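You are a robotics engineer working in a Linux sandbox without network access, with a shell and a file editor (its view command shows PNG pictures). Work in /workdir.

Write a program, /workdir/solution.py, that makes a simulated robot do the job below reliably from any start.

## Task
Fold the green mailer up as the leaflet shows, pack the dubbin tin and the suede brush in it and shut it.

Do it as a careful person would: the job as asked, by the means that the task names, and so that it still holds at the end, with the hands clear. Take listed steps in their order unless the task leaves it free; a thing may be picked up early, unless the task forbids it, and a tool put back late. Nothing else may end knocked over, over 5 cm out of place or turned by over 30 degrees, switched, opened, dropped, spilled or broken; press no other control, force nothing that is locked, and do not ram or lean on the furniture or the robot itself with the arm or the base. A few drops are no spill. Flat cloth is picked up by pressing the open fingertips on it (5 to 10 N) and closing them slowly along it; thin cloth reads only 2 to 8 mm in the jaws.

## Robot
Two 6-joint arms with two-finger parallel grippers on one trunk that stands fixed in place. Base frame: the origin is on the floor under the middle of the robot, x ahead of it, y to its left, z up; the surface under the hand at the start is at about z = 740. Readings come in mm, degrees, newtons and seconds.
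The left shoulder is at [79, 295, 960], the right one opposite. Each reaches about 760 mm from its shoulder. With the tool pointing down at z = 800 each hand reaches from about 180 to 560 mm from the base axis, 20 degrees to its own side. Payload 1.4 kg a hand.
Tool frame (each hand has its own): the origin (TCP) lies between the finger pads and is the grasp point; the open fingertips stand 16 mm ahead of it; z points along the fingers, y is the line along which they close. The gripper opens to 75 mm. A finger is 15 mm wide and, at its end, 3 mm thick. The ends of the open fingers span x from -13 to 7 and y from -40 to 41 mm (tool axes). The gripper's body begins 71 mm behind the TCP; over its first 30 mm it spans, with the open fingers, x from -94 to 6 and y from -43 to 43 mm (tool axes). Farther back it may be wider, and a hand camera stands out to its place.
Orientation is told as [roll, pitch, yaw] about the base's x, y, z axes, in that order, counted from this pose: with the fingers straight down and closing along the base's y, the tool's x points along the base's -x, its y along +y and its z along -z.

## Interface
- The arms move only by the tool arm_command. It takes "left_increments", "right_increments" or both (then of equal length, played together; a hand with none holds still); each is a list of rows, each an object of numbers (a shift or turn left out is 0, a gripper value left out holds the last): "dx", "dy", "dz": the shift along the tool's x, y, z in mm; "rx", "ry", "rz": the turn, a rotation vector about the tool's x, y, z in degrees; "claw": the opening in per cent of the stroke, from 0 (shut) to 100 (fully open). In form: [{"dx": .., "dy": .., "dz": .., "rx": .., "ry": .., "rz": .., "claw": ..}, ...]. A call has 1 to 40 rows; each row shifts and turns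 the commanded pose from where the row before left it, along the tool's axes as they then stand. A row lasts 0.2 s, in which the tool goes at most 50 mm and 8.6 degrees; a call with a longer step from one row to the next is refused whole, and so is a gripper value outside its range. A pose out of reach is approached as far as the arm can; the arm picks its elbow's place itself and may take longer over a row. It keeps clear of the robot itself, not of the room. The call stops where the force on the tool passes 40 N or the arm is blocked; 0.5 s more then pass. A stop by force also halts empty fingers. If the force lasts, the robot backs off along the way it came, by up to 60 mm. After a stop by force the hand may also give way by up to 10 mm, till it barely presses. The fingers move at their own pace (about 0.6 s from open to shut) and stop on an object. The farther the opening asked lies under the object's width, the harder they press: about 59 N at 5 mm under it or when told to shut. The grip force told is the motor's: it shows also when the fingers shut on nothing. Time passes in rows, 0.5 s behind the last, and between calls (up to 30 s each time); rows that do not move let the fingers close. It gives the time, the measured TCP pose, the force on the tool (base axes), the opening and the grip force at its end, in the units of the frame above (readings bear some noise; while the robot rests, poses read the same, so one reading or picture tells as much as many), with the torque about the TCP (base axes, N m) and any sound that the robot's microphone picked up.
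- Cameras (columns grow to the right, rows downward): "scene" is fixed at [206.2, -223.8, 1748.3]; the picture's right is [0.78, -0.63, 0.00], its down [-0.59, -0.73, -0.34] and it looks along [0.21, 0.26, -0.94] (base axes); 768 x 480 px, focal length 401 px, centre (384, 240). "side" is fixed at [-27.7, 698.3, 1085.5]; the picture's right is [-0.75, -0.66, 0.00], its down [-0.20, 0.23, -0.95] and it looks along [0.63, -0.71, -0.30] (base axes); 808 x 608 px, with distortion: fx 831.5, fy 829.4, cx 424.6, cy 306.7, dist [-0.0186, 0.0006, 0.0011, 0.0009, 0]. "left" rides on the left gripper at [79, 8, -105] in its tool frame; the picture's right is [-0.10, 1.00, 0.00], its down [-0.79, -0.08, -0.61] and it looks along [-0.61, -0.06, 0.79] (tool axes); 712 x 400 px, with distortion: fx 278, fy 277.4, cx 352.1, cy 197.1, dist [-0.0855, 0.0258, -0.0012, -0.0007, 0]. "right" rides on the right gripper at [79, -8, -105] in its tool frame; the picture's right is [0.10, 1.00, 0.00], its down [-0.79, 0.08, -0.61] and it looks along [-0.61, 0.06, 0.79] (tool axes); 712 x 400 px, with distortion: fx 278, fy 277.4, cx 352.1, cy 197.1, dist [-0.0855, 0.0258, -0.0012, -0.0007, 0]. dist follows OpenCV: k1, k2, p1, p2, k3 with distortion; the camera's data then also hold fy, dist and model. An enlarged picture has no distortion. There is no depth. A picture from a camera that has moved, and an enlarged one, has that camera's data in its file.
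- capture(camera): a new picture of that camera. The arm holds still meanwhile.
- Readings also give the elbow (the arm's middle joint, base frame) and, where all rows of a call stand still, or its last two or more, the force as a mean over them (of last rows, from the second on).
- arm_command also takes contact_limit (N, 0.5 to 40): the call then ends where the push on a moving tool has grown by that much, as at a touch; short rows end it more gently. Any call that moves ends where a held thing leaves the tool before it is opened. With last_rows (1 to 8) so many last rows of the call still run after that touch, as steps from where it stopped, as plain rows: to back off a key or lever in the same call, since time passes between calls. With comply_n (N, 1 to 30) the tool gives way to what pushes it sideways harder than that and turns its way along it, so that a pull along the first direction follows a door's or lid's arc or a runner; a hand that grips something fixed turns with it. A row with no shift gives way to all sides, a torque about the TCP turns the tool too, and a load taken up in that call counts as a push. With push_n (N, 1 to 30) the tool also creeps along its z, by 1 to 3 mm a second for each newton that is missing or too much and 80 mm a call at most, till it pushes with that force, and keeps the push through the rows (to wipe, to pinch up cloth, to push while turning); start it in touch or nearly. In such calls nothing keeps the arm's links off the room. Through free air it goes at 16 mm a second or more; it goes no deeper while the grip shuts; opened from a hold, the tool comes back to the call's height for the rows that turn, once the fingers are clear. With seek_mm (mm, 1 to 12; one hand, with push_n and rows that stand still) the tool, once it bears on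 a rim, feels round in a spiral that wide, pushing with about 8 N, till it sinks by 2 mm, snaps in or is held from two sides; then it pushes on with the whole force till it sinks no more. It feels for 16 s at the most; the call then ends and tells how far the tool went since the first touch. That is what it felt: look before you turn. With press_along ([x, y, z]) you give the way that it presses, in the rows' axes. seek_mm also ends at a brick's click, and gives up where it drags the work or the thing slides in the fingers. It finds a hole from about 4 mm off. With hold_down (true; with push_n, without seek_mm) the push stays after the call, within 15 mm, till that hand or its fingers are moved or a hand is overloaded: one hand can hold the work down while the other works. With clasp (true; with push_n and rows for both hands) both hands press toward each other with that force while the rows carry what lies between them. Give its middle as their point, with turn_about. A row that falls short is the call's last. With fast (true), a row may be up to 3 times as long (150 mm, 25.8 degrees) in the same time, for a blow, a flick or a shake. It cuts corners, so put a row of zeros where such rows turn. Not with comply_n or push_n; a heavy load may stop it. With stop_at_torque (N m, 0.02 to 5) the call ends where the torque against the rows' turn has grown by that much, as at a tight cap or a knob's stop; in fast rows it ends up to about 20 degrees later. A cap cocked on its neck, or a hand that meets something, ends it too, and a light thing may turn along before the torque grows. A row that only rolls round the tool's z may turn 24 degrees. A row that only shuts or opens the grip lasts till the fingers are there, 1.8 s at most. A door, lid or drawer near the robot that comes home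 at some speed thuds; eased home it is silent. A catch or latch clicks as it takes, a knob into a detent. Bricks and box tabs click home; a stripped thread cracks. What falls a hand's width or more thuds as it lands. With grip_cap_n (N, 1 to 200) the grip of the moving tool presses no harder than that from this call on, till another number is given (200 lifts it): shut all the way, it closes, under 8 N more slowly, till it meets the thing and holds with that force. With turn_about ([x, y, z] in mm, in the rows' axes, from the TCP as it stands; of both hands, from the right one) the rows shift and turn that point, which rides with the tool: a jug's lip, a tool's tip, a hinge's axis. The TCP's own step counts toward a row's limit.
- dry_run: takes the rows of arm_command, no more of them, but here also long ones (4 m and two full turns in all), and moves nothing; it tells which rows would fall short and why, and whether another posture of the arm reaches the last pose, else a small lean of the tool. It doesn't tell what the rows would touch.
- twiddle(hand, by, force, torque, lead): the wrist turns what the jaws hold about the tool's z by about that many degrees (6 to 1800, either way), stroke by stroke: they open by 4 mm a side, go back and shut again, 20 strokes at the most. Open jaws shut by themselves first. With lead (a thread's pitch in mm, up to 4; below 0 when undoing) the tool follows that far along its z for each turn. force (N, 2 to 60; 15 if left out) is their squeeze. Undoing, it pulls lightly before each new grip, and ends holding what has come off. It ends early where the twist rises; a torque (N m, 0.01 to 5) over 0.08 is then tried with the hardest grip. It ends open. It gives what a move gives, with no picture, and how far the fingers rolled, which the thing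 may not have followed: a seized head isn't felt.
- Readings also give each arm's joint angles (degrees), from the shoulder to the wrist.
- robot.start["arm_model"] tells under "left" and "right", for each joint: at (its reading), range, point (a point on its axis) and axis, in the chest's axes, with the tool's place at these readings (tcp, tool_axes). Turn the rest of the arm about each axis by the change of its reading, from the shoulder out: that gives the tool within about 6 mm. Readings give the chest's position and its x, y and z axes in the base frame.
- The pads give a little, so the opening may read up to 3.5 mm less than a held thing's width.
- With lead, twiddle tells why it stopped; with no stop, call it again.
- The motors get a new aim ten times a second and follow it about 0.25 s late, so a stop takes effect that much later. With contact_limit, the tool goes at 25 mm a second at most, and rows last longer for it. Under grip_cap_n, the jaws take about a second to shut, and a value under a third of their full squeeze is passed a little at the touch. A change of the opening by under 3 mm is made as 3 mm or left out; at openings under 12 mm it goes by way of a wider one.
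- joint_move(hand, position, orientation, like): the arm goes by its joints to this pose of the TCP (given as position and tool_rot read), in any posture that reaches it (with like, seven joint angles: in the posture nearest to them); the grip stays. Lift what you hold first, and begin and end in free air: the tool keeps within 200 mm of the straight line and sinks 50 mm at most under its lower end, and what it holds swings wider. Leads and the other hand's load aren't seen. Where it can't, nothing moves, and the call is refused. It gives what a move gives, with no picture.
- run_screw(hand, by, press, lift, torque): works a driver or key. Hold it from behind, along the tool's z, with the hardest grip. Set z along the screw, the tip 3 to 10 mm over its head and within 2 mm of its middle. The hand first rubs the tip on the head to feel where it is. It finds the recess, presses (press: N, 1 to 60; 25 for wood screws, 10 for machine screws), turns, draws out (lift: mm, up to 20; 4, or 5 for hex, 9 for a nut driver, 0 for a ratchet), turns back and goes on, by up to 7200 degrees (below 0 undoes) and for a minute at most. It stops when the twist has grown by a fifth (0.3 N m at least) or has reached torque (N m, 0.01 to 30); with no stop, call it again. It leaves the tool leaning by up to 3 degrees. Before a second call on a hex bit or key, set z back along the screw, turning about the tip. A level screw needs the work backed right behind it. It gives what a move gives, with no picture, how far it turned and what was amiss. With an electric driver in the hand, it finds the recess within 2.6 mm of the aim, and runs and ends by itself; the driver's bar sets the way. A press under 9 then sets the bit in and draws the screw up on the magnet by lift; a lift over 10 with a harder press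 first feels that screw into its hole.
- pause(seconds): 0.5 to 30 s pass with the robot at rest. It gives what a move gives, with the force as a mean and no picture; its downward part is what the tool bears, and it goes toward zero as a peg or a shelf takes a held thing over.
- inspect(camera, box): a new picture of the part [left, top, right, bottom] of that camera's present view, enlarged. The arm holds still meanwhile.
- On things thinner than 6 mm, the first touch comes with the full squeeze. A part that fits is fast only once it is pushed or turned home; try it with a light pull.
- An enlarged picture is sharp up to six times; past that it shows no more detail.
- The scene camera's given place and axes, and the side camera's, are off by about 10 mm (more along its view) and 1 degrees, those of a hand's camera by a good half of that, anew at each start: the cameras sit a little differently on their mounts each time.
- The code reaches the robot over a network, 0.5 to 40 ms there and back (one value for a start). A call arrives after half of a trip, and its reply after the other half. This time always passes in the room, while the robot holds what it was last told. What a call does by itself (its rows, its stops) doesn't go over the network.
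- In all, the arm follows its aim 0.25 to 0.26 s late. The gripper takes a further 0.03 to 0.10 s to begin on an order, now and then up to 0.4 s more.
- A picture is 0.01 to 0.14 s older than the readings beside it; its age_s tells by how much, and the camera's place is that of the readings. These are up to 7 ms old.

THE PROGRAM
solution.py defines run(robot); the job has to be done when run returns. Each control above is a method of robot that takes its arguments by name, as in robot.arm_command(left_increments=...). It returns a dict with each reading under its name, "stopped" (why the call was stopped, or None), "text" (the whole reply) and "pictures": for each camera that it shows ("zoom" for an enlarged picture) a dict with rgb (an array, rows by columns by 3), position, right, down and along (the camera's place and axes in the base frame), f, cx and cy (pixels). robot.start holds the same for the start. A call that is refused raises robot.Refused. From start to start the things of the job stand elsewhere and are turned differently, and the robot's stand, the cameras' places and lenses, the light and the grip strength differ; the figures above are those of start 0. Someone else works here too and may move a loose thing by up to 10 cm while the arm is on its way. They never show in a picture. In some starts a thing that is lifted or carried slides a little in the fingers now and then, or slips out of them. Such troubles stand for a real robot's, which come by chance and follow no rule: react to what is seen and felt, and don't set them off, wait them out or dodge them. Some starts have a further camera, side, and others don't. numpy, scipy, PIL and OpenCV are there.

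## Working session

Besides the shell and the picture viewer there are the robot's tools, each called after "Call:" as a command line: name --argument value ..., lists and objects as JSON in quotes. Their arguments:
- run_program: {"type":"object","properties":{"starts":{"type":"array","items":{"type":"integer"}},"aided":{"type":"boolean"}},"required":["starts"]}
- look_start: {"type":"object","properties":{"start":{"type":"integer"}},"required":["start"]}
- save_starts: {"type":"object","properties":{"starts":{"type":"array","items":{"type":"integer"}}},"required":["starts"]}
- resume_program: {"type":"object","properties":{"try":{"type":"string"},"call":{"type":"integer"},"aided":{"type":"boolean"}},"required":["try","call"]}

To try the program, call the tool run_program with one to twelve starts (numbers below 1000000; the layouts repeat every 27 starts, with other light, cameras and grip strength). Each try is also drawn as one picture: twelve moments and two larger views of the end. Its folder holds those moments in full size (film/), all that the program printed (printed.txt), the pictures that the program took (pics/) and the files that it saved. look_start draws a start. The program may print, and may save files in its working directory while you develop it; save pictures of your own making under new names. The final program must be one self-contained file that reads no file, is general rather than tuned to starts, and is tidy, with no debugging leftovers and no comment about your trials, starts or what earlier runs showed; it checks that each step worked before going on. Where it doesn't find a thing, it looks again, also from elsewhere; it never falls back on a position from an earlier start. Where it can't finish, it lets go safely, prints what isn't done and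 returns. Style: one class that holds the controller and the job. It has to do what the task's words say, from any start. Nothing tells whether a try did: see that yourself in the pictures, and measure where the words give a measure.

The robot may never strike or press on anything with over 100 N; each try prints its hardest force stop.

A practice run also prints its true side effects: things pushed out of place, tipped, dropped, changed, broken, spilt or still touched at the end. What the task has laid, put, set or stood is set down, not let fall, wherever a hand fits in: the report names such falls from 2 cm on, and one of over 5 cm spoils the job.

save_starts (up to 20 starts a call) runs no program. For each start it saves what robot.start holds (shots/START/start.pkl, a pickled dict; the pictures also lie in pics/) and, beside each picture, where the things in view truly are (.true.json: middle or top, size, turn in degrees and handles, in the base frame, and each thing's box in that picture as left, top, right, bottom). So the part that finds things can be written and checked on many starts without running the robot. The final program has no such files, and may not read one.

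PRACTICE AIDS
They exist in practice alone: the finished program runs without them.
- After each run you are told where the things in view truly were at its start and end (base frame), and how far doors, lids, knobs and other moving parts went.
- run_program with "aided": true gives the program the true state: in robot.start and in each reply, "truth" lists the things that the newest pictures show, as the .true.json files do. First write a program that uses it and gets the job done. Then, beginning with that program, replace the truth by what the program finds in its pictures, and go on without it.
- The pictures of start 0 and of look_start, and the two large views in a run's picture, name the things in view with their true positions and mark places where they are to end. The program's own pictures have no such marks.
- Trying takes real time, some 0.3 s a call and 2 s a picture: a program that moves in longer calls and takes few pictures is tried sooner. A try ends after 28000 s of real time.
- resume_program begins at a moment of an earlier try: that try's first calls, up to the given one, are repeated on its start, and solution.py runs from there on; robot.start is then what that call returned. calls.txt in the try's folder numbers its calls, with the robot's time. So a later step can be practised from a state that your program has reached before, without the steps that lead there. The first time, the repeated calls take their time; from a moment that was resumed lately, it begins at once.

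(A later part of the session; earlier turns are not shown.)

```bash
cd /workdir && cat src/a_head.py src/b_arms.py
```

```text
"""Fold the green mailer, pack the dubbin tin and the suede brush in it and shut it.

Lengths are in mm and angles in degrees.  The mailer's own frame has its origin on the
bench under the middle of the base panel, y toward the lid and z up.  A side is +1 for
the right and -1 for the left, both of the mailer and of the robot.
"""
from collections import Counter
from contextlib import suppress
from itertools import product

import cv2
import numpy as np
from scipy.spatial.transform import Rotation

BENCH = 740.0
CARD = 3.0
HANDS = {1: "right", -1: "left"}
UP = np.array([0.0, 0.0, 1.0])
TIP = np.array([0.0, 0.0, 16.0])
DOWN = np.diag([-1.0, 1.0, -1.0])


def unit(v):
    return np.asarray(v, float) / np.linalg.norm(v)


def turn(vector):
    return Rotation.from_rotvec(vector, degrees=True).as_matrix()


def spin(angle):
    return turn(UP * angle)


def rotvec(matrix):
    return Rotation.from_matrix(matrix).as_rotvec(degrees=True)


def wrap(angle, period=360):
    return (angle + period / 2) % period - period / 2


def heading(angle):
    return np.array([np.cos(np.radians(angle)), np.sin(np.radians(angle)), 0.0])


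def lean(toward, tilt, camera):
    """A hand whose wrist leans by tilt toward one heading, its camera at another."""
    return turn(heading(toward + 90) * tilt) @ spin(camera - 180) @ DOWN


def wall_hand(outward, back=24):
    """A hand astride a side wall, leaning back toward the robot and out from the box."""
    return turn([0, outward, 0]) @ lean(-90, back, -90)


def tuck_hand(tilt, camera=180, skew=20):
    """A hand astride the tuck flap, leaning toward the box's front and toward its own camera."""
    return lean(-90, tilt, camera) @ turn([0, -skew, 0])


def upright(angle):
    """The direction that rises by this angle from the mailer's y."""
    return np.array([0.0, np.cos(np.radians(angle)), np.sin(np.radians(angle))])


def tuck_edge(front, back, lid, tuck, width=42.4):
    """A point on the tuck flap while the front wall lies on the bench and the rest is lifted."""
    links = zip((107, 49.1, 103.5, width), np.cumsum([front, back, lid, tuck]))
    return (0, -53.5, CARD / 2) + sum(length * upright(angle) for length, angle in links)


def on_tuck(ajar, tuck=0, along=0, off=0):
    """A point along the tuck flap and off its outer face, while the lid stands ajar by this angle."""
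    way = 180 - ajar + tuck
    return (0, 53.5, 50.6) + 103.5 * upright(180 - ajar) + along * upright(way) + off * upright(way - 90)


def oblong(x0, x1, y0, y1):
    return [(x0, y0), (x1, y0), (x1, y1), (x0, y1)]


def die_line():
    """The blank's panels: parent, a point of the crease, the crease's axis, outline."""
    ear = np.array([(84.8, 56.5), (129.6, 56.5), (133.4, 60.5), (133.4, 83.4), (108.7, 97.7), (84.8, 99)])
    wing = [(76.8, 105.3), (89, 108.5), (106, 127), (116.6, 148.3), (116.6, 185.1), (76.8, 199.5)]
    tuck = np.array([(72.3, 206.1), (72.3, 228), (70.7, 235), (66.2, 242), (59, 247), (51, 248.5)])
    panels = {
        "base": (None, (0, 0), (0, 0), oblong(-88.2, 88.2, -53.5, 53.5)),
        "front": ("base", (0, -53.5), (-1, 0), oblong(-84.8, 84.8, -101, -53.5)),
        "back": ("base", (0, 53.5), (1, 0), oblong(-84.8, 84.8, 53.5, 102.6)),
        "lid": ("back", (0, 102.6), (1, 0), oblong(-76.8, 76.8, 102.6, 206.1)),
        "tuck": ("lid", (0, 206.1), (1, 0), np.vstack([tuck, tuck[::-1] * (-1, 1)])),
    }
    for side, word in HANDS.items():
        for name, parent, x, outline in (
                ("front ear", "front", 84.8, ear[::-1] * (1, -1)),
                ("back ear", "back", 84.8, ear),
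                ("outer", "base", 88.2, oblong(88.2, 137.3, -53.5, 53.5)),
                ("top", f"{word} outer", 137.3, oblong(137.3, 144, -50.2, 50.2)),
                ("inner", f"{word} top", 144, [(144, -49.7), (189.8, -47), (189.8, 47), (144, 49.7)]),
                ("wing", "lid", 76.8, wing)):
            panels[f"{word} {name}"] = (parent, (side * x, 0), (0, -side), np.array(outline)[::side] * (side, 1))
    return {name: (*rest, np.array(outline, float)) for name, (*rest, outline) in panels.items()}


PANELS = die_line()

# The estimated state: the mailer's x, y and yaw, the angle of each crease, and the errors
# (a turn and a shift) of the right hand, the left hand and the scene camera (0).
POSE = slice(0, 3)
CREASES = {name: 3 + index for index, name in enumerate(list(PANELS)[1:])}
ERRORS = {1: slice(19, 25), -1: slice(25, 31), 0: slice(31, 37)}

# Outline seen from above, and the heights between which the thing shows its colour.
THINGS = {
    "tin": (np.array([27 * heading(angle)[:2] for angle in range(0, 360, 15)]), (0, 20)),
    "brush": (np.array(oblong(-47.5, 47.5, -17, 17)), (10, 24)),
}
CELL = 4.0
ROOM = (np.array([100.0, -600.0]), np.array([900.0, 600.0]))
GOOD_FIT = 0.6
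LONG_ARMED = ("front", "back", "lid")

# A finger's cross-sections (z from the tip, span in x, thickness), and the peaks of the open fingers.
FINGER = ((2, (-9, 7), 3), (-24, (-31, 8), 7), (-50, (-56, 8), 17))
FINGERTIPS = np.array([(5.0, -40.0, 0.0), (5.0, 40.0, 0.0)])
JOINT_STIFFNESS = {0: 250e3, 1: 300e3, 3: 300e3, 4: 18e3, 5: 25e3, 6: 8e3}

# The angles between which each kind of crease can come to rest.
SPANS = {"front": (-3, 108), "back": (-3, 108), "lid": (-39, 96), "tuck": (-18, 126), "ear": (-66, 120),
         "outer": (-6, 108), "top": (-6, 96), "inner": (-12, 114), "wing": (-18, 126)}

# For sliding the flat blank: its centre of friction and the friction's mean radius, and
# spots on its right half where a fingertip can turn it, each with the way to push.
BLANK_CENTRE, BLANK_GYRATION, BLANK_RADIUS = np.array([0.0, 52.0, 0.0]), 125.0, 215.0
PUSHES = (((168, -48.3, 0), (0, 1, 0)), ((168, 48.3, 0), (0, -1, 0)), ((72.3, 220, 0), (-1, 0, 0)))
GRIP_TILT = 34
TRIES = 5


class MailerPacker:
    """The controller of the two arms, and the job."""


    def __init__(self, robot):
        self.robot, self.reply = robot, robot.start
        self.arms, self.chest = robot.start["arm_model"], np.array(robot.start["chest position"], float)
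        self.command = {side: self.reading(side) for side in HANDS}
        self.point = dict.fromkeys(HANDS, np.zeros(3))
        self.mount = dict.fromkeys(HANDS, np.zeros(3))
        self.busy, self.holding, self.clicks = set(), {}, Counter()
        self.state = np.r_[450.0, np.zeros(36)]
        self.spread = np.diag(np.r_[999, 999, 360, [0.3] * 16, ([3] * 3 + [4] * 3) * 2, [0.8] * 3, [9] * 3] ** 2.0)
        self.unsure, self.random = set(), np.random.default_rng(0)
        self.cells = np.stack(np.meshgrid(*(np.arange(a, b, CELL) for a, b in zip(*ROOM)), indexing="ij"), -1)
        self.bare = np.zeros(self.cells.shape[:2], bool)
        self.wood, self.things, self.tries = {}, {}, Counter()
        self.use_frame((0, 0, 0))
        self.build_model()

    # ------------------------------------------------------------ the arms

    def reading(self, side):
        hand = HANDS[side]
        rotation = Rotation.from_euler("xyz", self.reply[f"{hand}_tool_rot"], degrees=True).as_matrix() @ DOWN
        return np.array(self.reply[f"{hand}_position"], float), rotation

    def opening(self, side):
        return self.reply[f"{HANDS[side]}_opening"]

    def shoulder(self, side):
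        return self.chest + self.arms[HANDS[side]]["point"][1]

    def use_frame(self, pose, mirror=1):
        """Give all places in this frame from now on.  Steps are written for the right hand and mirrored."""
        self.origin, self.mirror = np.array([pose[0], pose[1], BENCH]), mirror
        self.basis = spin(pose[2]) * (mirror, 1, 1)

    def to_frame(self, side, position, rotation):
        """The working point and the turn of a hand in the frame, from a pose as the robot tells it."""
        error = self.state[ERRORS[side]]
        turned = self.basis.T @ rotation @ turn(error[:3]) * (1, self.mirror, 1)
        tip = position + rotation @ (TIP + error[3:])
        return self.basis.T @ (tip - self.origin) + turned @ self.point[side], turned

    def to_robot(self, side, point, turned):
        error = self.state[ERRORS[side]]
        rotation = (self.basis @ turned * (1, self.mirror, 1)) @ turn(-error[:3])
        tip = self.origin + self.basis @ (point - turned @ self.point[side])
        return tip - rotation @ (TIP + error[3:]), rotation

    def tip(self, side):
        return self.to_frame(side, *self.reading(side))[0]

    def aim(self, side):
        return self.to_frame(side, *self.command[side])[0]

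    def attitude(self, side):
        return self.to_frame(side, *self.command[side])[1]

    def use_finger(self, side, rotation, opening, toward):
        """Work with the end of the finger that lies in this direction."""
        self.point[side] = np.array([0, np.sign(rotation[:, 1] @ toward) * opening / 2, 0])

    def rows(self, side, points, rotations=None, step=30):
        """Rows that take the working point through these points, with one turn for all or one for each."""
        points = np.reshape(points, (-1, 3)).astype(float)
        rotations = np.broadcast_to(self.attitude(side) if rotations is None else rotations, (len(points), 3, 3))
        rows = []
        for point, rotation in zip(points, rotations):
            start, turned = self.to_frame(side, *self.command[side])
            swing = rotvec(turned.T @ rotation)
            count = int(max(np.linalg.norm(point - start) / step, np.linalg.norm(swing) / 7)) + 1
            for share in np.arange(1, count + 1) / count:
                here, facing = self.command[side]
                there, next_facing = self.command[side] = self.to_robot(
                    side, start + (point - start) * share, turned @ turn(swing * share))
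                change = np.r_[facing.T @ (there - here), rotvec(facing.T @ next_facing)]
                rows.append(dict(zip(("dx", "dy", "dz", "rx", "ry", "rz"), change.tolist())))
        return rows

    def send(self, side, rows, **options):
        """Play the rows.  Tells whether a touch ended them; any other stop ends the step."""
        self.busy.add(side)
        for first in range(0, len(rows), 40):
            self.reply = self.robot.arm_command(**{f"{HANDS[side]}_increments": rows[first:first + 40]}, **options)
            self.clicks[side] += str(self.reply.get("heard")).count("click")
            if self.reply["stopped"]:
                self.command = {each: self.reading(each) for each in HANDS}
                if "contact_limit" in options:
                    return True
                raise RuntimeError(f"the {HANDS[side]} hand was stopped")
            if any(key.startswith(f"{HANDS[side]} hand out of reach") for key in self.reply):
                shortfall = np.linalg.norm(self.aim(side) - self.tip(side))
                self.command[side] = self.reading(side)
                if shortfall > 20:
                    raise RuntimeError(f"the {HANDS[side]} hand fell short")
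        return False

    def move(self, side, points, rotations=None, opening=None, step=30, rest=0, **options):
        rows = self.rows(side, points, rotations, step) + [{"dx": 0.0}] * rest
        if opening is not None:
            rows = [{**row, "claw": opening / 0.75} for row in rows]
        return self.send(side, rows, **options)

    def shift(self, side, offset, **options):
        return self.move(side, self.aim(side) + offset, **options)

    def fly(self, side, points, rotations=None, opening=None):
        """Move through free air, and see to it that the hand arrives."""
        self.move(side, points, rotations, opening, step=38, rest=2)
        goal, rotation = self.to_frame(side, *self.command[side])
        for attempt in range(3):
            point, turned = self.to_frame(side, *self.reading(side))
            if np.linalg.norm(point - goal) < 4 and np.linalg.norm(rotvec(turned.T @ rotation)) < 1.8:
                return
            if attempt:
                self.command[side] = self.reading(side)
            self.move(side, goal, rotation, rest=3)

    def steer(self, side, points, rotations=None, beside=None, tolerance=3, tries=2):
        """Follow the points under load, making up for the arm's give and for the other hand's."""
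        points = np.reshape(points, (-1, 3))
        rotations = np.broadcast_to(self.attitude(side) if rotations is None else rotations, (len(points), 3, 3))
        lead, anchor = self.aim(side) - self.tip(side), beside and self.tip(beside)

        def carried(point):
            return point + (self.tip(beside) - anchor) * (1, 1, 0) if beside else point

        for point, rotation in zip(points, rotations):
            for _ in range(tries):
                self.move(side, carried(point) + lead, rotation, step=10)
                miss = carried(point) - self.tip(side)
                lead, stiff = lead + 0.9 * miss, rotation[:, 2]
                sideways = lead - stiff * (lead @ stiff)
                lead = sideways * min(1, 22 / np.linalg.norm(sideways)) + stiff * np.clip(lead @ stiff, -5, 5)
                if np.linalg.norm(miss) < tolerance:
                    break

    def jaws(self, side, opening):
        self.holding.pop(side, None)
        self.send(side, [{"claw": opening / 0.75}])

    def grip(self, side, force, thinnest=0, thickest=75):
        """Shut the fingers with this force, and check what they hold."""
        self.holding[side] = min(75, thickest + 12)
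        self.send(side, [{"claw": 0.0}] * 7, grip_cap_n=force)
        if self.opening(side) > thickest:
            self.wait(1)
        self.check_grip(side, thinnest, thickest)

    def check_grip(self, side, thinnest, thickest):
        if not thinnest <= self.opening(side) + 0.5 <= thickest + 1:
            raise RuntimeError(f"the {HANDS[side]} hand does not hold what it should")

    def wait(self, seconds):
        self.reply = self.robot.pause(seconds=seconds)

    def give(self, side, force):
        """How far the command has to lie beyond the fingertips for them to push with this force."""
        arm, angles = self.arms[HANDS[side]], self.reply[f"{HANDS[side]}_joint angles"]
        position, facing = self.reading(side)
        rotation, shift, lead = np.eye(3), self.chest, 0.05 * np.array(force)
        for joint, stiffness in JOINT_STIFFNESS.items():
            axis, pivot = unit(arm["axis"][joint]), np.array(arm["point"][joint])
            lever = self.basis.T @ np.cross(rotation @ axis, position + facing @ TIP - rotation @ pivot - shift)
            lead = lead + lever * (lever @ force) / stiffness
            swing = turn(axis * (angles[joint] - arm["at"][joint]))
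            rotation, shift = rotation @ swing, rotation @ (pivot - swing @ pivot) + shift
        return lead

    def downward(self, side):
        return (-self.command[side][1][2]).tolist()

    def touch(self, side, x, y, level=0):
        """Lower the working point onto the surface at about this height, and tell where it was met."""
        self.fly(side, [(x, y, level + 30), (x, y, level + 12)])
        for limit in (4, 6, 9):
            if not self.move(side, (x, y, level - 14), step=3, contact_limit=limit):
                raise RuntimeError("there is nothing under the fingertip")
            if self.tip(side)[2] < level + 6:
                break
        return self.tip(side)[2]

    def pin(self, side, x, y, force):
        """Hold the card down at this spot until the hand is lifted."""
        spot = np.array([x, y, self.touch(side, x, y, CARD)]) + self.give(side, -UP * force) * (1, 1, 0.8)
        self.move(side, spot, step=4, rest=2, push_n=force, hold_down=True, press_along=self.downward(side))

    def lift(self, side, offset):
        """Take the hand off what it presses on; pressing has moved its command by an untold amount."""
        self.shift(side, offset, step=20, rest=2)
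        self.command[side] = self.reading(side)

    def retire(self, side):
        """Let go, draw the hand back along its fingers, and take it out of the scene camera's view."""
        if side in self.holding:
            self.jaws(side, self.holding[side])
        self.point[side] = np.zeros(3)
        self.use_frame((0, 0, 0))
        back = -self.attitude(side)[:, 2]
        near = np.linalg.norm(self.tip(side)[:2] - self.state[:2]) < 170
        rise = (205 if near else 130) - self.tip(side)[2]
        if rise > 10:
            way = unit(back + UP)
            with suppress(RuntimeError):
                self.move(side, [self.aim(side) + back * 30, self.aim(side) + back * 15 + way * max(rise, 30) / way[2]])
            self.command[side] = self.reading(side)
        home = np.array([310.0, -400.0 * side, 215.0])
        with suppress(RuntimeError):
            self.move(side, home, lean(0, 0, 180), step=38)
        self.place_arm(side, home)

    def place_arm(self, side, point):
        """Go by the joints to an upright pose, which also makes the command known exactly."""
        position, like = point + UP * (BENCH + TIP[2]), self.arms[HANDS[side]]["at"]
        self.reply = self.robot.joint_move(hand=HANDS[side], position=position.tolist(), orientation=[0, 0, 0],
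                                           like=[*like[:4], 70, 90, 0])
        self.command[side] = self.reading(side) if self.reply["stopped"] else (position, DOWN)
        self.busy.discard(side)
```

```bash
cd /workdir && cat src/c_model.py src/d_vision.py
```

```text
    # ------------------------------------------------------------ the mailer's shape

    def build_model(self):
        """Bounding planes of every panel, and sample points along the edges of both its faces."""
        planes, samples = [], []
        outlines = [outline.astype(np.float32) for *_, outline in PANELS.values()]
        for index, outline in enumerate(outlines):
            planes += [(index, 0, 0, 1, CARD, True), (index, 0, 0, -1, 0, True)]
            for a, b in zip(outline, np.roll(outline, -1, 0)):
                along = unit(b - a)
                out = np.array([along[1], -along[0]])
                beyond = tuple(map(float, (a + b) / 2 + out))
                crease = any(cv2.pointPolygonTest(other, beyond, False) > 0 for other in outlines)
                grown = out * CARD / 2 * crease
                planes.append((index, *out, 0, out @ (a + grown), crease))
                count = max(1, round(np.linalg.norm(b - a) / 8))
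                for share in (np.arange(count) + 0.5) / count:
                    samples += [(index, *(a + (b - a) * share + grown), z, *along, 0) for z in (0, CARD)]
        self.planes, self.samples = np.array(planes), np.array(samples)

    @staticmethod
    def panel_frames(state):
        """Turn and shift of every panel from the flat blank, given the creases' angles."""
        frames = {"base": (np.eye(3), np.zeros(3))}
        bends = turn([np.append(PANELS[name][2], 0) * state[slot] for name, slot in CREASES.items()])
        for name, bend in zip(CREASES, bends):
            rotation, shift = frames[PANELS[name][0]]
            pivot = np.append(PANELS[name][1], CARD / 2)
            frames[name] = (rotation @ bend, rotation @ (pivot - bend @ pivot) + shift)
        return frames

    def place_samples(self, state):
        """Points and directions of the edge samples, and the panels' planes, in the mailer's frame."""
        rotations, shifts = map(np.array, zip(*self.panel_frames(state).values()))
        own, of_plane = self.samples[:, 0].astype(int), self.planes[:, 0].astype(int)
        points = np.einsum("nij,nj->ni", rotations[own], self.samples[:, 1:4]) + shifts[own]
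        tangents = np.einsum("nij,nj->ni", rotations[own], self.samples[:, 4:])
        normals = np.einsum("nij,nj->ni", rotations[of_plane], self.planes[:, 1:4])
        return points, tangents, normals, self.planes[:, 4] + (normals * shifts[of_plane]).sum(1)

    def cast(self, eye, rays, normals, offsets):
        """For each ray: the panel that it meets first (or -1), and whether the spot is green."""
        slope = normals.astype(np.float32) @ rays.T.astype(np.float32) + np.float32(1e-9)
        depth = (offsets - normals @ eye).astype(np.float32)[:, None] / slope
        firsts = np.searchsorted(self.planes[:, 0], np.arange(len(PANELS)))
        entering = np.where(slope < 0, depth, np.float32(0))
        enter = np.maximum.reduceat(entering, firsts)
        leave = np.minimum.reduceat(np.where(slope > 0, depth, np.float32(np.inf)), firsts)
        enter[enter >= leave] = np.inf
        panel, nearest = enter.argmin(0), enter.min(0)
        green = (entering[self.planes[:, 5] > 0] == nearest).any(0)
        return np.where(np.isfinite(nearest), panel, -1), green

    def green_edges(self, view, state, panels=None):
        """Samples where the picture should pass from green to something else: index, pixel, way out."""
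        eye, axes = self.camera_at_mailer(view, state)
        points, tangents, normals, offsets = self.place_samples(state)
        pixels = self.project(view, eye, axes, points)
        along = self.project(view, eye, axes, points + tangents) - pixels
        across = along[:, ::-1] * (1, -1) / (np.linalg.norm(along, axis=1)[:, None] + 1e-9)
        usable = (self.pick(view["clear"], pixels) > 0.5) & ((points - eye) @ axes[:, 2] > 30)
        if panels is not None:
            usable &= np.isin(self.samples[:, 0], [list(PANELS).index(name) for name in panels])
        index = np.flatnonzero(usable)
        probes = np.vstack([pixels[index] + across[index] * step for step in (-0.8, 0.8)])
        panel, green = self.cast(eye, self.rays(view, axes, probes), normals, offsets)
        panel, green = panel.reshape(2, -1), green.reshape(2, -1)
        keep = (green[0] != green[1]) & (panel == self.samples[index, 0]).any(0)
        index = index[keep]
        return index, pixels[index], across[index] * np.where(green[0, keep], 1, -1)[:, None]

    # ------------------------------------------------------------ pictures

    def prepare(self, picture, side=0):
        """A picture without distortion, with its colour maps and the camera's place on its carrier."""
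        f, cx, cy = picture["f"], picture["cx"], picture["cy"]
        rgb = np.ascontiguousarray(picture["rgb"])
        if picture.get("dist") is not None:
            lens = np.array([[f, 0, cx], [0, picture["fy"], cy], [0, 0, 1]])
            rgb = cv2.undistort(rgb, lens, np.array(picture["dist"]), None,
                                np.array([[f, 0, cx], [0, f, cy], [0, 0, 1]]))
        colour = cv2.GaussianBlur(rgb.astype(np.float32), (0, 0), 0.8)
        red, green, blue = colour.transpose(2, 0, 1)
        total, chroma = red + green + blue + 30, colour.max(2) - colour.min(2)
        grey = chroma < 0.2 * colour.max(2) + 3
        arm = cv2.morphologyEx(grey.astype(np.uint8), cv2.MORPH_OPEN, np.ones((7, 7), np.uint8))
        view = {"side": side, "f": f, "centre": np.array([cx, cy]), "colour": colour, "chroma": chroma,
                "green": np.clip(((green - np.maximum(red, blue)) / total - 0.045) / 0.05, -1, 1),
                "clear": 1 - cv2.dilate(arm, np.ones((5, 5), np.uint8)).astype(np.float32),
                "yellow": (green - blue) / total, "hue": (red - green) / (abs(red - blue) + 10)}
        eye = np.array(picture["position"], float)
        axes = Rotation.from_matrix(np.stack([picture[key] for key in ("right", "down", "along")], 1)).as_matrix()
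        if not side:
            return {**view, "carrier": (eye, np.eye(3)), "eye": np.zeros(3), "axes": axes}
        position, rotation = self.reading(side)
        view.update(carrier=(position + rotation @ TIP, rotation), axes=rotation.T @ axes,
                    eye=rotation.T @ (eye - position) - TIP + self.mount[side])
        for sign in (1, -1):
            inner = self.opening(side) / 2 - 2
            finger = [(x, sign * (inner + y), z) for z, xs, thick in FINGER for x in xs for y in (0, thick + 4)]
            hull = cv2.convexHull(self.project(view, view["eye"], view["axes"], np.array(finger)).astype(np.int32))
            cv2.fillConvexPoly(view["clear"], hull, 0)
        return view

    def capture(self, side=0):
        camera = HANDS.get(side, "scene")
        self.reply = self.robot.capture(camera=camera)
        return self.prepare(self.reply["pictures"][camera], side)

    def enlarge(self, points, margin):
        """An enlarged scene picture round these points of the room."""
        eye, axes = self.camera(self.scene, self.state)
        pixels = self.project(self.scene, eye, axes, points)
        margin *= self.scene["f"] / (eye[2] - BENCH)
        size = np.array(self.scene["green"].shape[::-1])
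        low, high = np.clip(pixels.min(0) - margin, 0, size - 40), np.clip(pixels.max(0) + margin, 40, size)
        reply = self.robot.inspect(camera="scene", box=[int(value) for value in (*low, *high)])
        return self.prepare(reply["pictures"]["zoom"])

    @staticmethod
    def camera(view, state):
        """Where the camera of this view is in the room."""
        (position, rotation), error = view["carrier"], state[ERRORS[view["side"]]]
        true = rotation @ turn(error[:3])
        return position + rotation @ error[3:] + true @ view["eye"], true @ view["axes"]

    def camera_at_mailer(self, view, state):
        eye, axes = self.camera(view, state)
        back = spin(-state[2])
        return back @ (eye - (*state[:2], BENCH)), back @ axes

    @staticmethod
    def project(view, eye, axes, points):
        local = (points - eye) @ axes
        return view["centre"] + view["f"] * local[..., :2] / np.maximum(local[..., 2:], 1)

    @staticmethod
    def rays(view, axes, pixels):
        flat = (pixels - view["centre"]) / view["f"]
        return flat @ axes[:, :2].T + axes[:, 2]

    @staticmethod
    def pick(image, pixels):
        """The image's values at these pixels, 0 outside it."""
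        if not pixels.size:
            return np.zeros(pixels.shape[:-1])
        grid = np.clip(pixels, -9, 9999).astype(np.float32).reshape(len(pixels), -1, 2)
        return cv2.remap(image, grid, None, cv2.INTER_LINEAR).reshape(pixels.shape[:-1])

    def top_view(self, view, image, low, high, cell, height=0):
        """The image laid onto a level plane, as a grid indexed by x and y from the corner low."""
        xs, ys = np.meshgrid(*(np.arange(a, b, cell) for a, b in zip(low, high)), indexing="ij")
        points = np.stack([xs, ys, np.full(xs.shape, BENCH + height)], -1)
        return self.pick(image, self.project(view, *self.camera(view, self.state), points))

    def shadow(self, view, solids, centre, cell, height=0):
        """The convex solids as the camera sees them on a level plane, in a square grid round centre."""
        eye = self.camera(view, self.state)[0]
        outlines = [(eye + (solid - eye) * (BENCH + height - eye[2]) / (solid[:, 2:] - eye[2]))[:, :2] - centre
                    for solid in solids]
        half = int((max(abs(outline).max() for outline in outlines) + 14) / cell)
        mask = np.zeros((2 * half + 1, 2 * half + 1), np.uint8)
        for outline in outlines:
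            corners = np.round((outline[:, ::-1] / cell + half) * 16).astype(np.int32)
            cv2.fillConvexPoly(mask, cv2.convexHull(corners), 1, shift=4)
        return mask

    @staticmethod
    def best_match(grid, mask, rim):
        """Contrast and cell of the place where the grid is highest on the mask and lowest round it."""
        ring = cv2.dilate(mask, cv2.getStructuringElement(cv2.MORPH_ELLIPSE, (2 * rim + 1,) * 2)) - mask
        kernel = (mask / mask.sum() - ring / ring.sum()).astype(np.float32)
        contrast = cv2.filter2D(grid, -1, kernel, borderType=cv2.BORDER_CONSTANT)
        return contrast.max(), np.array(np.unravel_index(contrast.argmax(), contrast.shape))

    def calibrate_mount(self, side, view):
        """Shift the hand's camera on its mount so that the open fingertips lie where it sees them."""
        rays = []
        for tip in FINGERTIPS:
            column, row = self.project(view, view["eye"], view["axes"], tip).astype(int) - (30, 32)
            window = view["chroma"][row:row + 70, column:column + 60]
            dull = (window < 0.55 * np.percentile(window[:8], 20)).astype(np.uint8)
            labels = cv2.connectedComponents(cv2.morphologyEx(dull, cv2.MORPH_OPEN, np.ones((2, 2), np.uint8)))[1]
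            rows, columns = np.nonzero(labels == np.bincount(labels[-1], labels[-1] > 0).argmax())
            peak = np.array([column + columns[rows <= rows.min() + 2].mean(), row + rows.min()])
            rays.append(self.rays(view, view["axes"], peak))
        depths = np.linalg.lstsq(np.stack([rays[0], -rays[1]], 1), FINGERTIPS[0] - FINGERTIPS[1], rcond=None)[0]
        shift = FINGERTIPS.mean(0) - view["eye"] - depths @ rays / 2
        if np.linalg.norm(shift) > 18:
            return False
        self.mount[side] = self.mount[side] + shift
        view["eye"] = view["eye"] + shift
        return True

    # ------------------------------------------------------------ finding the mailer

    def edge_profiles(self, view, pixels, ways, steps):
        """From -1 to 1: how clearly green ends at these steps along each pixel's way out."""
        spots = pixels[:, None] + ways[:, None] * steps[:, None]
        inside, outside = (self.pick(view["green"], spots + ways[:, None] * step) for step in (-1.5, 1.5))
        return (inside - outside) / 2 * self.pick(view["clear"], spots)

    def agreement(self, view, state, slack=1.5, panels=None):
        """How many of the expected edges the picture shows, and how many are expected."""
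        _, pixels, ways = self.green_edges(view, state, panels)
        strengths = self.edge_profiles(view, pixels, ways, np.arange(-slack, slack + 0.1))
        return np.clip(strengths.max(1, initial=0) / 0.6, 0, 1).sum(), len(pixels)

    def merit(self, view, state, slack=1.5, panels=None):
        shown, expected = self.agreement(view, state, slack, panels)
        return shown - 0.45 * expected

    def align(self, view, state, reaches, panels=None):
        """Draw the model's edges onto the picture's: the new state, and what is then known of it."""
        slots = np.r_[POSE, ERRORS[view["side"]], [] if panels else list(CREASES.values())].astype(int)
        prior = information = np.linalg.inv(self.spread)
        for reach in reaches:
            index, pixels, ways = self.green_edges(view, state, panels)
            if len(index) < 12:
                break
            steps = np.arange(-reach, reach + 0.1, 0.5)
            profiles = self.edge_profiles(view, pixels, ways, steps)
            best = (profiles * (1 - 0.4 * abs(steps) / reach)).argmax(1)
            peaks = np.maximum(profiles, 0) ** 2 * (abs(steps - steps[best, None]) <= 2)
            gaps, found = peaks @ steps / (peaks.sum(1) + 1e-9), peaks.max(1) > 0.16
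            points = self.place_samples(state)[0][index]
            slopes = np.zeros((len(index), len(state)))
            for slot in slots:
                nudged = state + 0.01 * np.eye(len(state))[slot]
                moved = self.place_samples(nudged)[0][index] if slot in CREASES.values() else points
                shifted = self.project(view, *self.camera_at_mailer(view, nudged), moved)
                slopes[:, slot] = ((shifted - pixels) * ways).sum(1) / 0.01
            change = np.zeros(len(state))
            for width in (reach / 2, reach / 4, reach / 6, reach / 8):
                weights = found / (1 + ((gaps - slopes @ change) / max(1, width)) ** 2) / max(1.5, reach / 3) ** 2
                information = prior + slopes.T @ (slopes * weights[:, None])
                change = np.linalg.solve(information, slopes.T @ (weights * gaps) - prior @ (state - self.state))
            state = state + change
        return state, information

    def search_mailer(self, view, reach, swing):
        """The state with the mailer put where its silhouette best matches the green in the view."""
        low, high = self.state[:2] - reach - 260, self.state[:2] + reach + 260
        grid = self.top_view(view, view["green"] * view["clear"], low, high, CELL)
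        points = self.place_samples(self.state)[0]
        matches = []
        for yaw in self.state[2] + np.arange(-swing, swing + 1, 4):
            placed = points @ spin(yaw).T + (*self.state[:2], BENCH)
            solids = [placed[self.samples[:, 0] == index] for index in range(len(PANELS))]
            contrast, cell = self.best_match(grid, self.shadow(view, solids, self.state[:2], CELL), 3)
            matches.append((contrast, *(low + cell * CELL), yaw))
        return np.r_[max(matches)[1:], self.state[3:]]

    def scan_crease(self, view, state, name, slack):
        """The state with this crease at the angle that the picture bears out best."""
        slot, span, trials = CREASES[name], SPANS[name.split()[-1]], []
        for angle in np.r_[state[slot], np.arange(span[0], span[1] + 1, 3 if name in LONG_ARMED else 6)]:
            trial = state.copy()
            trial[slot] = angle
            trials.append((self.merit(view, trial, slack) - abs(angle - self.state[slot]) / 25, angle))
        trial[slot] = max(trials)[1]
        return trial

    def fit_mailer(self, view, unsure=(), search=None):
        """Update the state from a picture, trying the unsure creases over their spans.

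        Gives the share of the expected edges that were found, or None where too few are in view.
        """
        loose = set()
        for name, (parent, *_) in PANELS.items():
            if name in unsure or parent in loose:
                loose.add(name)
        firm = [name for name in PANELS if name not in loose]
        deviations = self.random.multivariate_normal(np.zeros(len(self.state)), self.spread, 6)
        deviations[:, list(CREASES.values())] = 0
        starts = [self.search_mailer(view, *search)] if search else []
        best = None
        for start in (*starts, self.state, *(self.state + deviations)):
            state = self.align(view, start, (24, 16, 10, 6, 3), firm)[0]
            shown, expected = self.agreement(view, state, 2.5, firm)
            if best is None or shown - 0.45 * expected > best[0]:
                best = shown - 0.45 * expected, state
            if shown > 0.85 * expected > 25:
                break
        state = best[1]
        for slack in (3.5, 2.5):
            for name in CREASES:
                if name in unsure:
                    state = self.scan_crease(view, state, name, slack)
        state, information = self.align(view, state, (8, 5, 3, 3))
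        shown, expected = self.agreement(view, state)
        if expected < 25:
            return None
        if shown > GOOD_FIT * expected:
            self.state, self.spread = state, np.linalg.inv(information)
        return shown / expected

    def doubt(self, slots, amount):
        """Widen the uncertainty of these entries of the state."""
        slots = np.arange(len(self.state))[slots]
        self.spread[slots, slots] += np.square(amount)

    # ------------------------------------------------------------ finding the things and the free bench

    def colour_of(self, view, name):
        """From -1 to 1: how much each pixel looks like the tin, the brush or the bench."""
        yellow, hue = view["yellow"], view["hue"]
        wood = (yellow > 0.06) & (hue > 0.05) & (hue < 0.6)
        if wood.mean() > 0.15 or view["side"] not in self.wood:
            self.wood[view["side"]] = np.median(yellow[wood]), np.median(hue[wood])
        wood_yellow, wood_hue = self.wood[view["side"]]
        dull = np.clip((0.55 * wood_yellow - yellow) / 0.02, -1, 1)
        if name == "tin":
            return np.where(dull > 0, dull * np.clip(0.4 - yellow / 0.06, 0.1, 1), dull).astype(np.float32)
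        redder = np.clip((hue - wood_hue - 0.06) / 0.04, -1, 1)
        if name == "brush":
            return np.where(dull > 0, -0.3, np.minimum(redder, (wood_hue + 0.3 - hue) / 0.04).clip(-1)).astype(np.float32)
        return np.minimum(np.minimum(-dull, -redder), (hue - wood_hue + 0.1) / 0.03).clip(-1).astype(np.float32)

    def find_thing(self, view, name, centre, reach, floor=0):
        """Contrast and pose of the best match for the tin or the brush within reach of centre."""
        outline, heights = THINGS[name]
        image, height = self.colour_of(view, name), floor + np.mean(heights)
        yaws = np.arange(0, 180, 9) if name == "brush" else np.zeros(1)
        for cell in (3.0, 1.0):
            low = np.array(centre[:2]) - reach - 60
            grid = self.top_view(view, image, low, low + 2 * (reach + 60), cell, height)
            matches = []
            for yaw in yaws:
                solid = np.array([(*corner, floor + z) for corner in outline for z in heights]) @ spin(yaw).T
                mask = self.shadow(view, [solid + (*centre[:2], BENCH)], centre[:2], cell, height)
                contrast, place = self.best_match(grid, mask, round(7 / cell))
                matches.append((contrast, *(low + place * cell), yaw))
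            contrast, *centre = max(matches)
            yaws, reach = centre[2] + np.arange(-8, 9, 2) * (name == "brush"), 15
        return contrast, np.array(centre)

    def note_bench(self, view):
        """Add the bare wood that this view shows to the map of the bench."""
        wood = self.top_view(view, self.colour_of(view, "bench"), *ROOM, CELL) > 0
        eye = self.camera(view, self.state)[0]
        self.bare |= wood & (np.linalg.norm(self.cells - eye[:2], axis=-1) < 1.3 * (eye[2] - BENCH))
```

```bash
cd /workdir && cat src/e_survey.py src/f_place.py
```

```text
    # ------------------------------------------------------------ keeping track

    def angle(self, name, side=None):
        return self.state[CREASES[f"{HANDS[side]} {name}" if side else name]]

    def ajar(self):
        """How far the lid stands open."""
        return 180 - self.angle("back") - self.angle("lid")

    def disturb(self, *names, side=None):
        """Note that these creases are about to be bent."""
        self.unsure |= {name if name in CREASES else f"{HANDS[side]} {name}" for name in names}

    def expect(self, angles, side=None):
        """Note where these creases should have come to rest, for the next survey to start from."""
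        for name, angle in angles.items():
            self.state[CREASES[name if name in CREASES else f"{HANDS[side]} {name}"]] = angle

    def in_room(self, points, pose=None):
        pose = self.state if pose is None else pose
        return np.asarray(points, float) @ spin(pose[2]).T + (*pose[:2], BENCH)

    def survey(self):
        """Find the mailer's place and folds in the scene camera."""
        for side in sorted(self.busy, key=lambda side: -self.reading(side)[0][2]):
            self.retire(side)
        self.doubt(POSE, (10, 10, 5))
        for name, slot in CREASES.items():
            self.doubt([slot], 10 if name in self.unsure else 2)
        for margin, search in ((60, (30, 20)), (130, (130, 60)), (300, (300, 180))):
            view = self.enlarge(self.in_room(self.place_samples(self.state)[0]), margin)
            if (self.fit_mailer(view, self.unsure, search) or 0) > GOOD_FIT:
                self.unsure = set()
                return
            self.doubt(POSE, (margin, margin, 30))
            if margin > 60:
                self.unsure = set(CREASES)
                self.doubt(list(CREASES.values()), 10)
        raise LookupError("the mailer cannot be made out")

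    def glance(self, side):
        """Set this hand's errors against the mailer from where it now is."""
        self.doubt(POSE, (1.5, 1.5, 0.7))
        self.doubt(ERRORS[side], [0.7] * 3 + [2.5] * 3)
        fit = self.fit_mailer(self.capture(side))
        if fit is not None and fit <= GOOD_FIT and self.tries[self.goal] < 3:
            raise RuntimeError("the mailer is not where it was")
        self.use_frame(self.state, self.mirror)

    def spot(self, name):
        """Find the tin or the brush: where it last was, else anywhere, else from other places of the arms."""
        if name in self.things:
            last = self.things[name]
            view = self.enlarge(np.array([(*last[:2], BENCH)]), 150)
            contrast, pose = self.find_thing(view, name, last, 90, CARD * self.packed(name))
            if contrast > 1:
                self.things[name] = pose
                return
        for place in (None, (240, 480), (420, 170), (430, 430)):
            views = [self.scene] if place is None and name not in self.things else []
            if place:
                for side in HANDS:
                    self.place_arm(side, np.array([place[0], -side * place[1], 215.0]))
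                    self.busy.add(side)
                    views.append(self.capture(side))
            contrast, pose = max((self.find_thing(view, name, (500, 0), 400) for view in (*views, self.capture())),
                                 key=lambda match: match[0])
            if contrast > 1:
                self.things[name] = pose
                return
        raise LookupError(f"the {name} cannot be found")

    def packed(self, name):
        return name in self.things and (abs(self.in_mailer(name)[:2]) < (82, 52)).all() and self.angle("front") > 60

    def in_mailer(self, name):
        """A thing's x, y and yaw in the mailer's frame."""
        return spin(-self.state[2]) @ (self.things[name] - self.state[POSE])

    def get_bearings(self):
        """Find the blank, tie all three cameras to it, and map the bench."""
        self.scene = self.prepare(self.robot.start["pictures"]["scene"])
        views = [self.scene]
        for side in HANDS:
            self.jaws(side, 75)
            self.place_arm(side, np.array([310.0, -400.0 * side, 215.0]))
        views.append(self.capture())
        if not any((self.fit_mailer(view, search=(300, 180)) or 0) > GOOD_FIT for view in views[::-1]):
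            raise LookupError("the mailer cannot be found")
        self.survey()
        for side in HANDS:
            for back in (50, 110, 0):
                centre = self.in_room(BLANK_CENTRE)
                place = (np.clip(centre[0] - back, 290, 430), -side * np.clip(70 - side * centre[1], 10, 250), 150)
                self.use_frame((0, 0, 0))
                self.fly(side, place, lean(0, 0, 180))
                view = self.capture(side)
                if self.calibrate_mount(side, view) and (self.fit_mailer(view) or 0) > GOOD_FIT:
                    break
                self.survey()
            self.retire(side)
            views += [view, self.capture(side)]
        self.survey()
        for name in THINGS:
            self.spot(name)
        self.map_bench(views)

    def map_bench(self, views):
        """The bench's edges, the room on it, and the places where the mailer is worked on."""
        for view in views:
            self.note_bench(view)
        bare = cv2.morphologyEx(self.bare.astype(np.uint8), cv2.MORPH_OPEN, np.ones((5, 5), np.uint8))
        xs, ys = self.cells[..., 0], self.cells[..., 1]
        self.edge, self.end = xs[bare.sum(1) > 30].min(), ys[:, bare.sum(0) > 25].max()
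        movable = np.zeros_like(bare)
        solids = [self.in_room(np.c_[outline, outline[:, 0] * 0]) for *_, outline in PANELS.values()]
        solids += [self.in_room(np.c_[THINGS[name][0], THINGS[name][0][:, 0] * 0], pose)
                   for name, pose in self.things.items()]
        for solid in solids:
            cv2.fillConvexPoly(movable, np.round((solid[:, :2] - ROOM[0]) / CELL).astype(np.int32)[:, ::-1], 1)
        free = bare | cv2.dilate(movable, np.ones((11, 11), np.uint8)) | (xs < self.edge + 16) | (ys > self.end - 16)
        free = cv2.morphologyEx(free, cv2.MORPH_CLOSE, np.ones((9, 9), np.uint8))
        self.room = cv2.distanceTransform(free, cv2.DIST_L2, 5) * CELL
        blocked = free == 0
        back = xs[blocked & (abs(ys) < 150)].min(initial=900)
        x = min(max(420, self.edge + 100), max(back - BLANK_RADIUS - 20, self.edge + 100))
        right = ys[blocked & (abs(xs - x) < 110) & (ys < -100)].max(initial=-600)
        self.hub = np.array([x, np.clip((self.end + right) / 2, -50, 50)])
        self.desk = np.array([max(420, self.edge + 80), self.hub[1]])
        places = {1: (x, max(0, right + 405), 180), -1: (x, min(0, self.end - 280), 0)}
        self.lead = min(HANDS, key=lambda side: abs(wrap(places[side][2] - self.state[2]))
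                        + 20 * side + 999 * (abs(places[side][1]) > 115))
        self.berth = np.array(places[self.lead])

    def clearance(self, points):
        """How far these points lie from what must stay where it is."""
        return self.pick(self.room, ((points[..., :2] - ROOM[0]) / CELL)[..., ::-1].reshape(-1, 1, 2)).reshape(
            points.shape[:-1])

    def from_brink(self, points):
        return np.minimum(points[..., 0] - self.edge, self.end - points[..., 1])

    def reaches(self, side, points, tilt, toward):
        """Whether the arm can put its fingertips at these points of the bench, leaning that way."""
        tilt, toward = np.radians(tilt), np.radians(toward)
        way = np.stack([np.cos(toward), np.sin(toward)], -1)
        wrist = points[..., :2] + 256 * np.sin(tilt)[..., None] * way
        shoulder = self.shoulder(side)
        span = np.hypot(np.linalg.norm(wrist - shoulder[:2], axis=-1), BENCH + 256 * np.cos(tilt) - shoulder[2])
        camera = points[..., 0] + (100 * np.cos(tilt) + 150 * np.sin(tilt)) * way[..., 0]
        return (span < 488) & (span > 170) & (camera > self.chest[0] + 165)

    # ------------------------------------------------------------ the tin and the brush

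    def out_of_the_way(self, points):
        """How far these points lie outside the area that the mailer and the hands at work sweep."""
        def beside(start, end, radius):
            along = np.subtract(end, start)
            share = np.clip((points - start) @ along / (along @ along + 1), 0, 1)
            return np.linalg.norm(points - start - share[..., None] * along, axis=-1) - radius

        gaps = [beside(self.desk + (0, 120), self.desk - (0, 120), 125), beside(self.desk, self.desk, 200)]
        if self.angle("back") < 55:
            gaps.append(beside(self.berth[:2], self.berth[:2] - (0, 170 * self.lead), 125))
            gaps.append(beside(self.berth[:2], self.desk, 200))
        if self.angle("lid") < 4 > self.angle("back") and not self.at(self.berth, 30, 14):
            gaps.append(beside(self.in_room(BLANK_CENTRE)[:2], self.hub, BLANK_RADIUS))
        return np.min(gaps, 0)

    def grip_ways(self, side, name, points, yaw, tilt):
        """Headings in which the hand might lean to take a thing at these points, and how awkward each is."""
        home = self.shoulder(side)[:2] - points
        home = np.degrees(np.arctan2(home[..., 1], home[..., 0]))[..., None]
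        ways = home * 0 + (np.arange(0, 360, 15) if name == "tin" or yaw is None else yaw + np.array([0, 180]))
        camera = points[..., None, :] + 130 * np.stack([np.cos(np.radians(ways)), np.sin(np.radians(ways))], -1)
        box = self.state[:2] if self.angle("back") > 20 else self.desk
        fit = self.reaches(side, points[..., None, :], np.array(tilt), ways) & (abs(wrap(ways - home)) < 95)
        fit &= np.linalg.norm(camera - box, axis=-1) > 160
        return ways, np.where(fit, abs(wrap(ways - home)), np.inf)

    def parking(self, name):
        """The best pose in which to leave a thing, and by how much that beats where it is."""
        pose, size = self.things[name], THINGS[name][0][:, 0].max()
        side = 1 if pose[1] < self.hub[1] else -1
        points = np.vstack([self.cells[::2, ::2].reshape(-1, 2), pose[:2]])
        ways, strain = self.grip_ways(side, name, points, None, GRIP_TILT)
        seen = self.project(self.scene, *self.camera(self.scene, self.state), np.c_[points, points[:, 0] * 0 + BENCH])
        seen = self.pick(np.ones_like(self.scene["green"]), seen[:, None] + [(-35, -35), (35, 35)]).min(1)
        worth = np.minimum(self.out_of_the_way(points) - size, 25) + 15 * seen
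        here = worth[-1] - 40 * np.isinf(self.grip_ways(side, name, pose[:2], pose[2], GRIP_TILT)[1].min())
        fit = (self.clearance(points) > size + 22) & (self.from_brink(points) > size + 18) & (strain.min(1) < 70)
        fit &= -side * (points[:, 1] - self.hub[1]) > 100
        for other in self.things.values():
            fit &= (other is pose) | (np.linalg.norm(points - other[:2], axis=1) > 130)
        worth = np.where(fit, worth - np.linalg.norm(points - pose[:2], axis=1) / 50, -np.inf)
        best = worth.argmax()
        return np.r_[points[best], ways[best, strain[best].argmin()]], worth[best] - here

    def take(self, side, name, tilts):
        """Pick a thing up; the frame is then the thing's, with the hand leaning toward its -y."""
        pose = self.things[name]
        for tilt in tilts:
            ways, strain = self.grip_ways(side, name, pose[:2], pose[2], tilt)
            if np.isfinite(strain.min()):
                break
        else:
            return False
        way, rotation = ways[strain.argmin()], wall_hand(0, tilt)
        self.use_frame((*pose[:2], way + 90))
        self.fly(side, [(0, -25, 170), (0, -25, 75)], rotation, 75)
        contrast, seen = self.find_thing(self.capture(side), name, pose, 60)
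        across, along, _ = self.basis.T @ (seen - pose)
        if contrast > 0.9 and abs(across) < 20 and abs(along) < 25:
            self.use_frame((*(pose + self.basis @ (across, along / 3, 0))[:2], way + 90))
        elif self.tries[self.goal] < 3:
            raise RuntimeError(f"the {name} is not where it was")
        self.fly(side, (0, 4, 42), rotation)
        self.move(side, (0, 4, 10), step=8, rest=2)
        width = 2 * THINGS[name][0][:, 1].max()
        self.grip(side, 25, width - 5, width + 3)
        self.shift(side, UP * 32, step=12)
        return True

    def set_down(self, side, name, floor):
        """Lower what the hand holds until it stands."""
        width = 2 * THINGS[name][0][:, 1].max()
        self.check_grip(side, width - 5, width + 3)
        for limit in (4, 7):
            self.move(side, (*self.aim(side)[:2], floor - 4), step=3, contact_limit=limit)
            if self.tip(side)[2] < floor + 17:
                break

    def park(self, name):
        """Set a thing down where it is out of the way and easy to take again."""
        pose = self.parking(name)[0]
        side = 1 if self.things[name][1] < self.hub[1] else -1
        if not self.take(side, name, (GRIP_TILT, 20, 40, 5)):
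            self.draw_near(side, name)
            return
        rotation, height = self.attitude(side), self.aim(side)[2]
        self.use_frame((*pose[:2], pose[2] + 90))
        self.move(side, (0, 4, height), rotation, step=22, rest=2)
        self.things[name] = pose
        self.move(side, (0, 4, 24), step=8)
        self.set_down(side, name, 0)
        self.jaws(side, 75)
        self.shift(side, (0, -15, 70))

    def draw_near(self, side, name):
        """Press on a thing that is too far to grip, and slide it toward the shoulder."""
        pose = self.things[name]
        home = self.shoulder(side)[:2] - pose[:2]
        self.use_frame((*pose[:2], np.degrees(np.arctan2(home[1], home[0]))), 1)
        self.fly(side, [(120, 0, 170), (0, 0, 90)], lean(0, 62, 90 * side), 0)
        height = self.touch(side, -4, 0, THINGS[name][1][1])
        self.move(side, (150, 0, height), step=8, push_n=6, press_along=self.downward(side))
        self.lift(side, UP * 70)
        self.things[name] = pose + self.basis @ (130, 0, 0)

    def pack(self, name):
        """Lay the brush across the box against its back wall, or the tin in the other half."""
        side = 1 if self.things[name][1] < self.state[1] else -1
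        if not self.take(side, name, (GRIP_TILT,)):
            self.park(name)
            return
        self.use_frame(self.state, side)
        half = -np.sign(self.in_mailer("brush")[0] * side) if name == "tin" else 1
        straight = wall_hand(0, GRIP_TILT)
        entry, rotation = ((20, -3), spin(52) @ straight) if name == "brush" else ((half * 30, 2), straight)
        entry = np.array([*entry, 0]) + rotation @ straight.T @ (0, 4, 0)
        start = self.aim(side)
        self.move(side, (max(start[0], 200), *start[1:]), step=22)
        self.move(side, [(200, -30, start[2]), (165, -30, 80)], straight, step=22, rest=2)
        self.glance(side)
        self.fly(side, [(entry[0] + 30, -20, 80), entry + UP * 76], rotation)
        self.things[name] = self.in_room(entry * (side, 1, 1)) * (1, 1, 0)
        if self.move(side, entry + UP * 24, step=5, contact_limit=7) and self.tip(side)[2] > 34:
            self.move(side, entry + UP * 24, step=5, contact_limit=10)
        if name == "brush":
            self.move(side, [(24, 4, 21), (33, 4, 19), (33, 14, 19)], straight, step=5, rest=2)
        self.set_down(side, name, CARD)
        self.jaws(side, 2 * THINGS[name][0][:, 1].max() + 11)
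        self.move(side, [self.aim(side) + (0, -10, 40), (entry[0], -35, 110), (190, -40, 150)])

    # ------------------------------------------------------------ placing the mailer

    def at(self, pose, distance, angle):
        return np.linalg.norm(self.state[:2] - pose[:2]) < distance and abs(wrap(self.state[2] - pose[2])) < angle

    @staticmethod
    def bench_tilt(points):
        """How far a hand leans toward the robot to work at these points of the bench."""
        return np.clip((points[..., 0] - 300) / 6.5, 0, 36)

    def plan_push(self, angle):
        """The hand, the fingertip's path and the blank's new pose for the longest free turn toward this angle."""
        outline = np.vstack([np.c_[outline, outline[:, 0] * 0] for *_, outline in PANELS.values()])
        best = (0, None)
        for (spot, way), half, side in product(PUSHES, HANDS, HANDS):
            spot, way = np.multiply(spot, (half, 1, 1)), np.multiply(way, (half, 1, 1))
            arm = np.cross(spot - BLANK_CENTRE, way)[2]
            if arm * angle < 0:
                continue
            pivot = BLANK_CENTRE + np.cross(UP, way) * BLANK_GYRATION ** 2 / arm
            path = [self.in_room(spot - way * 20)]
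            for swing in np.sign(angle) * np.arange(0, min(abs(angle), 50) + 1, 2):
                pose = np.r_[self.in_room(pivot - spin(swing) @ pivot)[:2], self.state[2] + swing]
                path.append(self.in_room(spot + way * 2, pose))
                tips, centre, card = np.array(path), self.in_room(BLANK_CENTRE, pose), self.in_room(outline, pose)
                gap = min(np.linalg.norm(np.vstack([card, tips])[:, :2] - thing[:2], axis=1).min() - 55
                          for thing in self.things.values())
                if not (self.reaches(side, tips, self.bench_tilt(tips), np.array(180)).all()
                        and self.from_brink(tips).min() > 18 and self.from_brink(centre) > 60
                        and self.clearance(tips).min() > 50 and self.clearance(card).min() > 12 and gap > -10):
                    break
                worth = abs(swing) - np.linalg.norm(centre[:2] - self.hub) / 15 - abs(tips[0, 1] + 200 * side) / 100
                if abs(swing) >= min(abs(angle) - 2, 16) and (best[1] is None or worth > best[0]):
                    best = worth, (side, tips - UP * BENCH, pose)
        return best[1]

    def turn_blank(self, side, path, pose):
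        """Turn the flat blank by pushing its edge with a fingertip that slides on the bench."""
        self.use_frame((0, 0, 0))
        rotations = [lean(180, tilt, 180) for tilt in self.bench_tilt(path)]
        self.fly(side, [path[0] + UP * 170, path[0] + UP * 70], rotations[0], 0)
        self.glance(side)
        self.use_frame((0, 0, 0))
        path = path + UP * self.touch(side, *path[0, :2])
        self.move(side, path[1:], rotations[1:], step=12, rest=2, push_n=3, press_along=self.downward(side))
        self.state[POSE] = pose
        self.doubt(POSE, (20, 20, 10))
        self.lift(side, UP * 70)

    def drag_blank(self, goal):
        """Slide the mailer to this place, with a fingertip pressed on its base."""
        start = self.in_room((0, 20, -BENCH))
        way = np.r_[goal[:2] - self.state[:2], 0]
        side = 1 if start[1] + way[1] / 2 < 0 else -1
        rotation = lean(180, max(12, self.bench_tilt(np.maximum(start, start + way))), 180)
        self.use_frame((0, 0, 0))
        self.fly(side, [start + UP * 200, start + UP * 70], rotation, 0)
        self.glance(side)
        self.use_frame((0, 0, 0))
        end = start + UP * self.touch(side, *start[:2], CARD) + way + unit(way) * 18
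        self.shift(side, UP * 0, rest=3, push_n=8, press_along=self.downward(side))
        self.move(side, end, step=8, rest=2, push_n=8, press_along=self.downward(side))
        self.state[:2] = goal[:2]
        self.doubt(POSE, (20, 20, 5))
        self.lift(side, UP * 70)

    def grip_lid(self, side, ajar):
        """Take the tuck flap and the top of the lid together, and bring the lid to this angle."""
        mirror = self.mirror
        self.use_frame(self.state, side)
        rotation, across = tuck_hand(9, 0, 25), np.array([10, 0, 0])
        ridge = self.panel_frames(self.state)["tuck"]
        ridge = ridge[0] @ (0, 206.1, 1.5) + ridge[1] + across
        self.fly(side, [(150, -20, 215), ridge + (30, -8, 66)], rotation, 60)
        self.glance(side)
        self.disturb("lid", "tuck", "back")
        spot = ridge + on_tuck(ajar, 0, -16) - on_tuck(self.ajar())
        self.move(side, [ridge + (25, -6, 58), ridge + (4, -3, 10), spot], rotation, step=10)
        self.steer(side, spot)
        self.grip(side, 50, 1.5, 7)
        self.use_frame(self.state, mirror)

    def drop_lid(self, side):
        self.jaws(side, 44)
        self.shift(side, (32 * side * self.mirror, -10, 72))

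    def swing_box(self, goal):
        """Slide the standing box to this pose, holding it by its lid."""
        angle = wrap(goal[2] - self.state[2])
        middle = wrap(self.state[2] + angle / 2 + 90)
        side = -np.sign(middle).astype(int) if abs(middle) > 12 else 1 if self.state[1] + goal[1] < 0 else -1
        self.use_frame(self.state)
        self.grip_lid(side, self.ajar())
        way, spot, rotation = self.basis.T @ ((*goal[:2], BENCH) - self.origin), self.tip(side), self.attitude(side)
        shares = np.linspace(0, 1, int(abs(angle) / 6 + np.linalg.norm(way) / 15) + 3)[1:]
        self.move(side, [way * share + spin(angle * share) @ spot + UP for share in shares],
                  [spin(angle * share) @ rotation for share in shares], rest=2)
        self.state[POSE] = *goal[:2], self.state[2] + angle
        self.use_frame(self.state)
        self.drop_lid(side)
```

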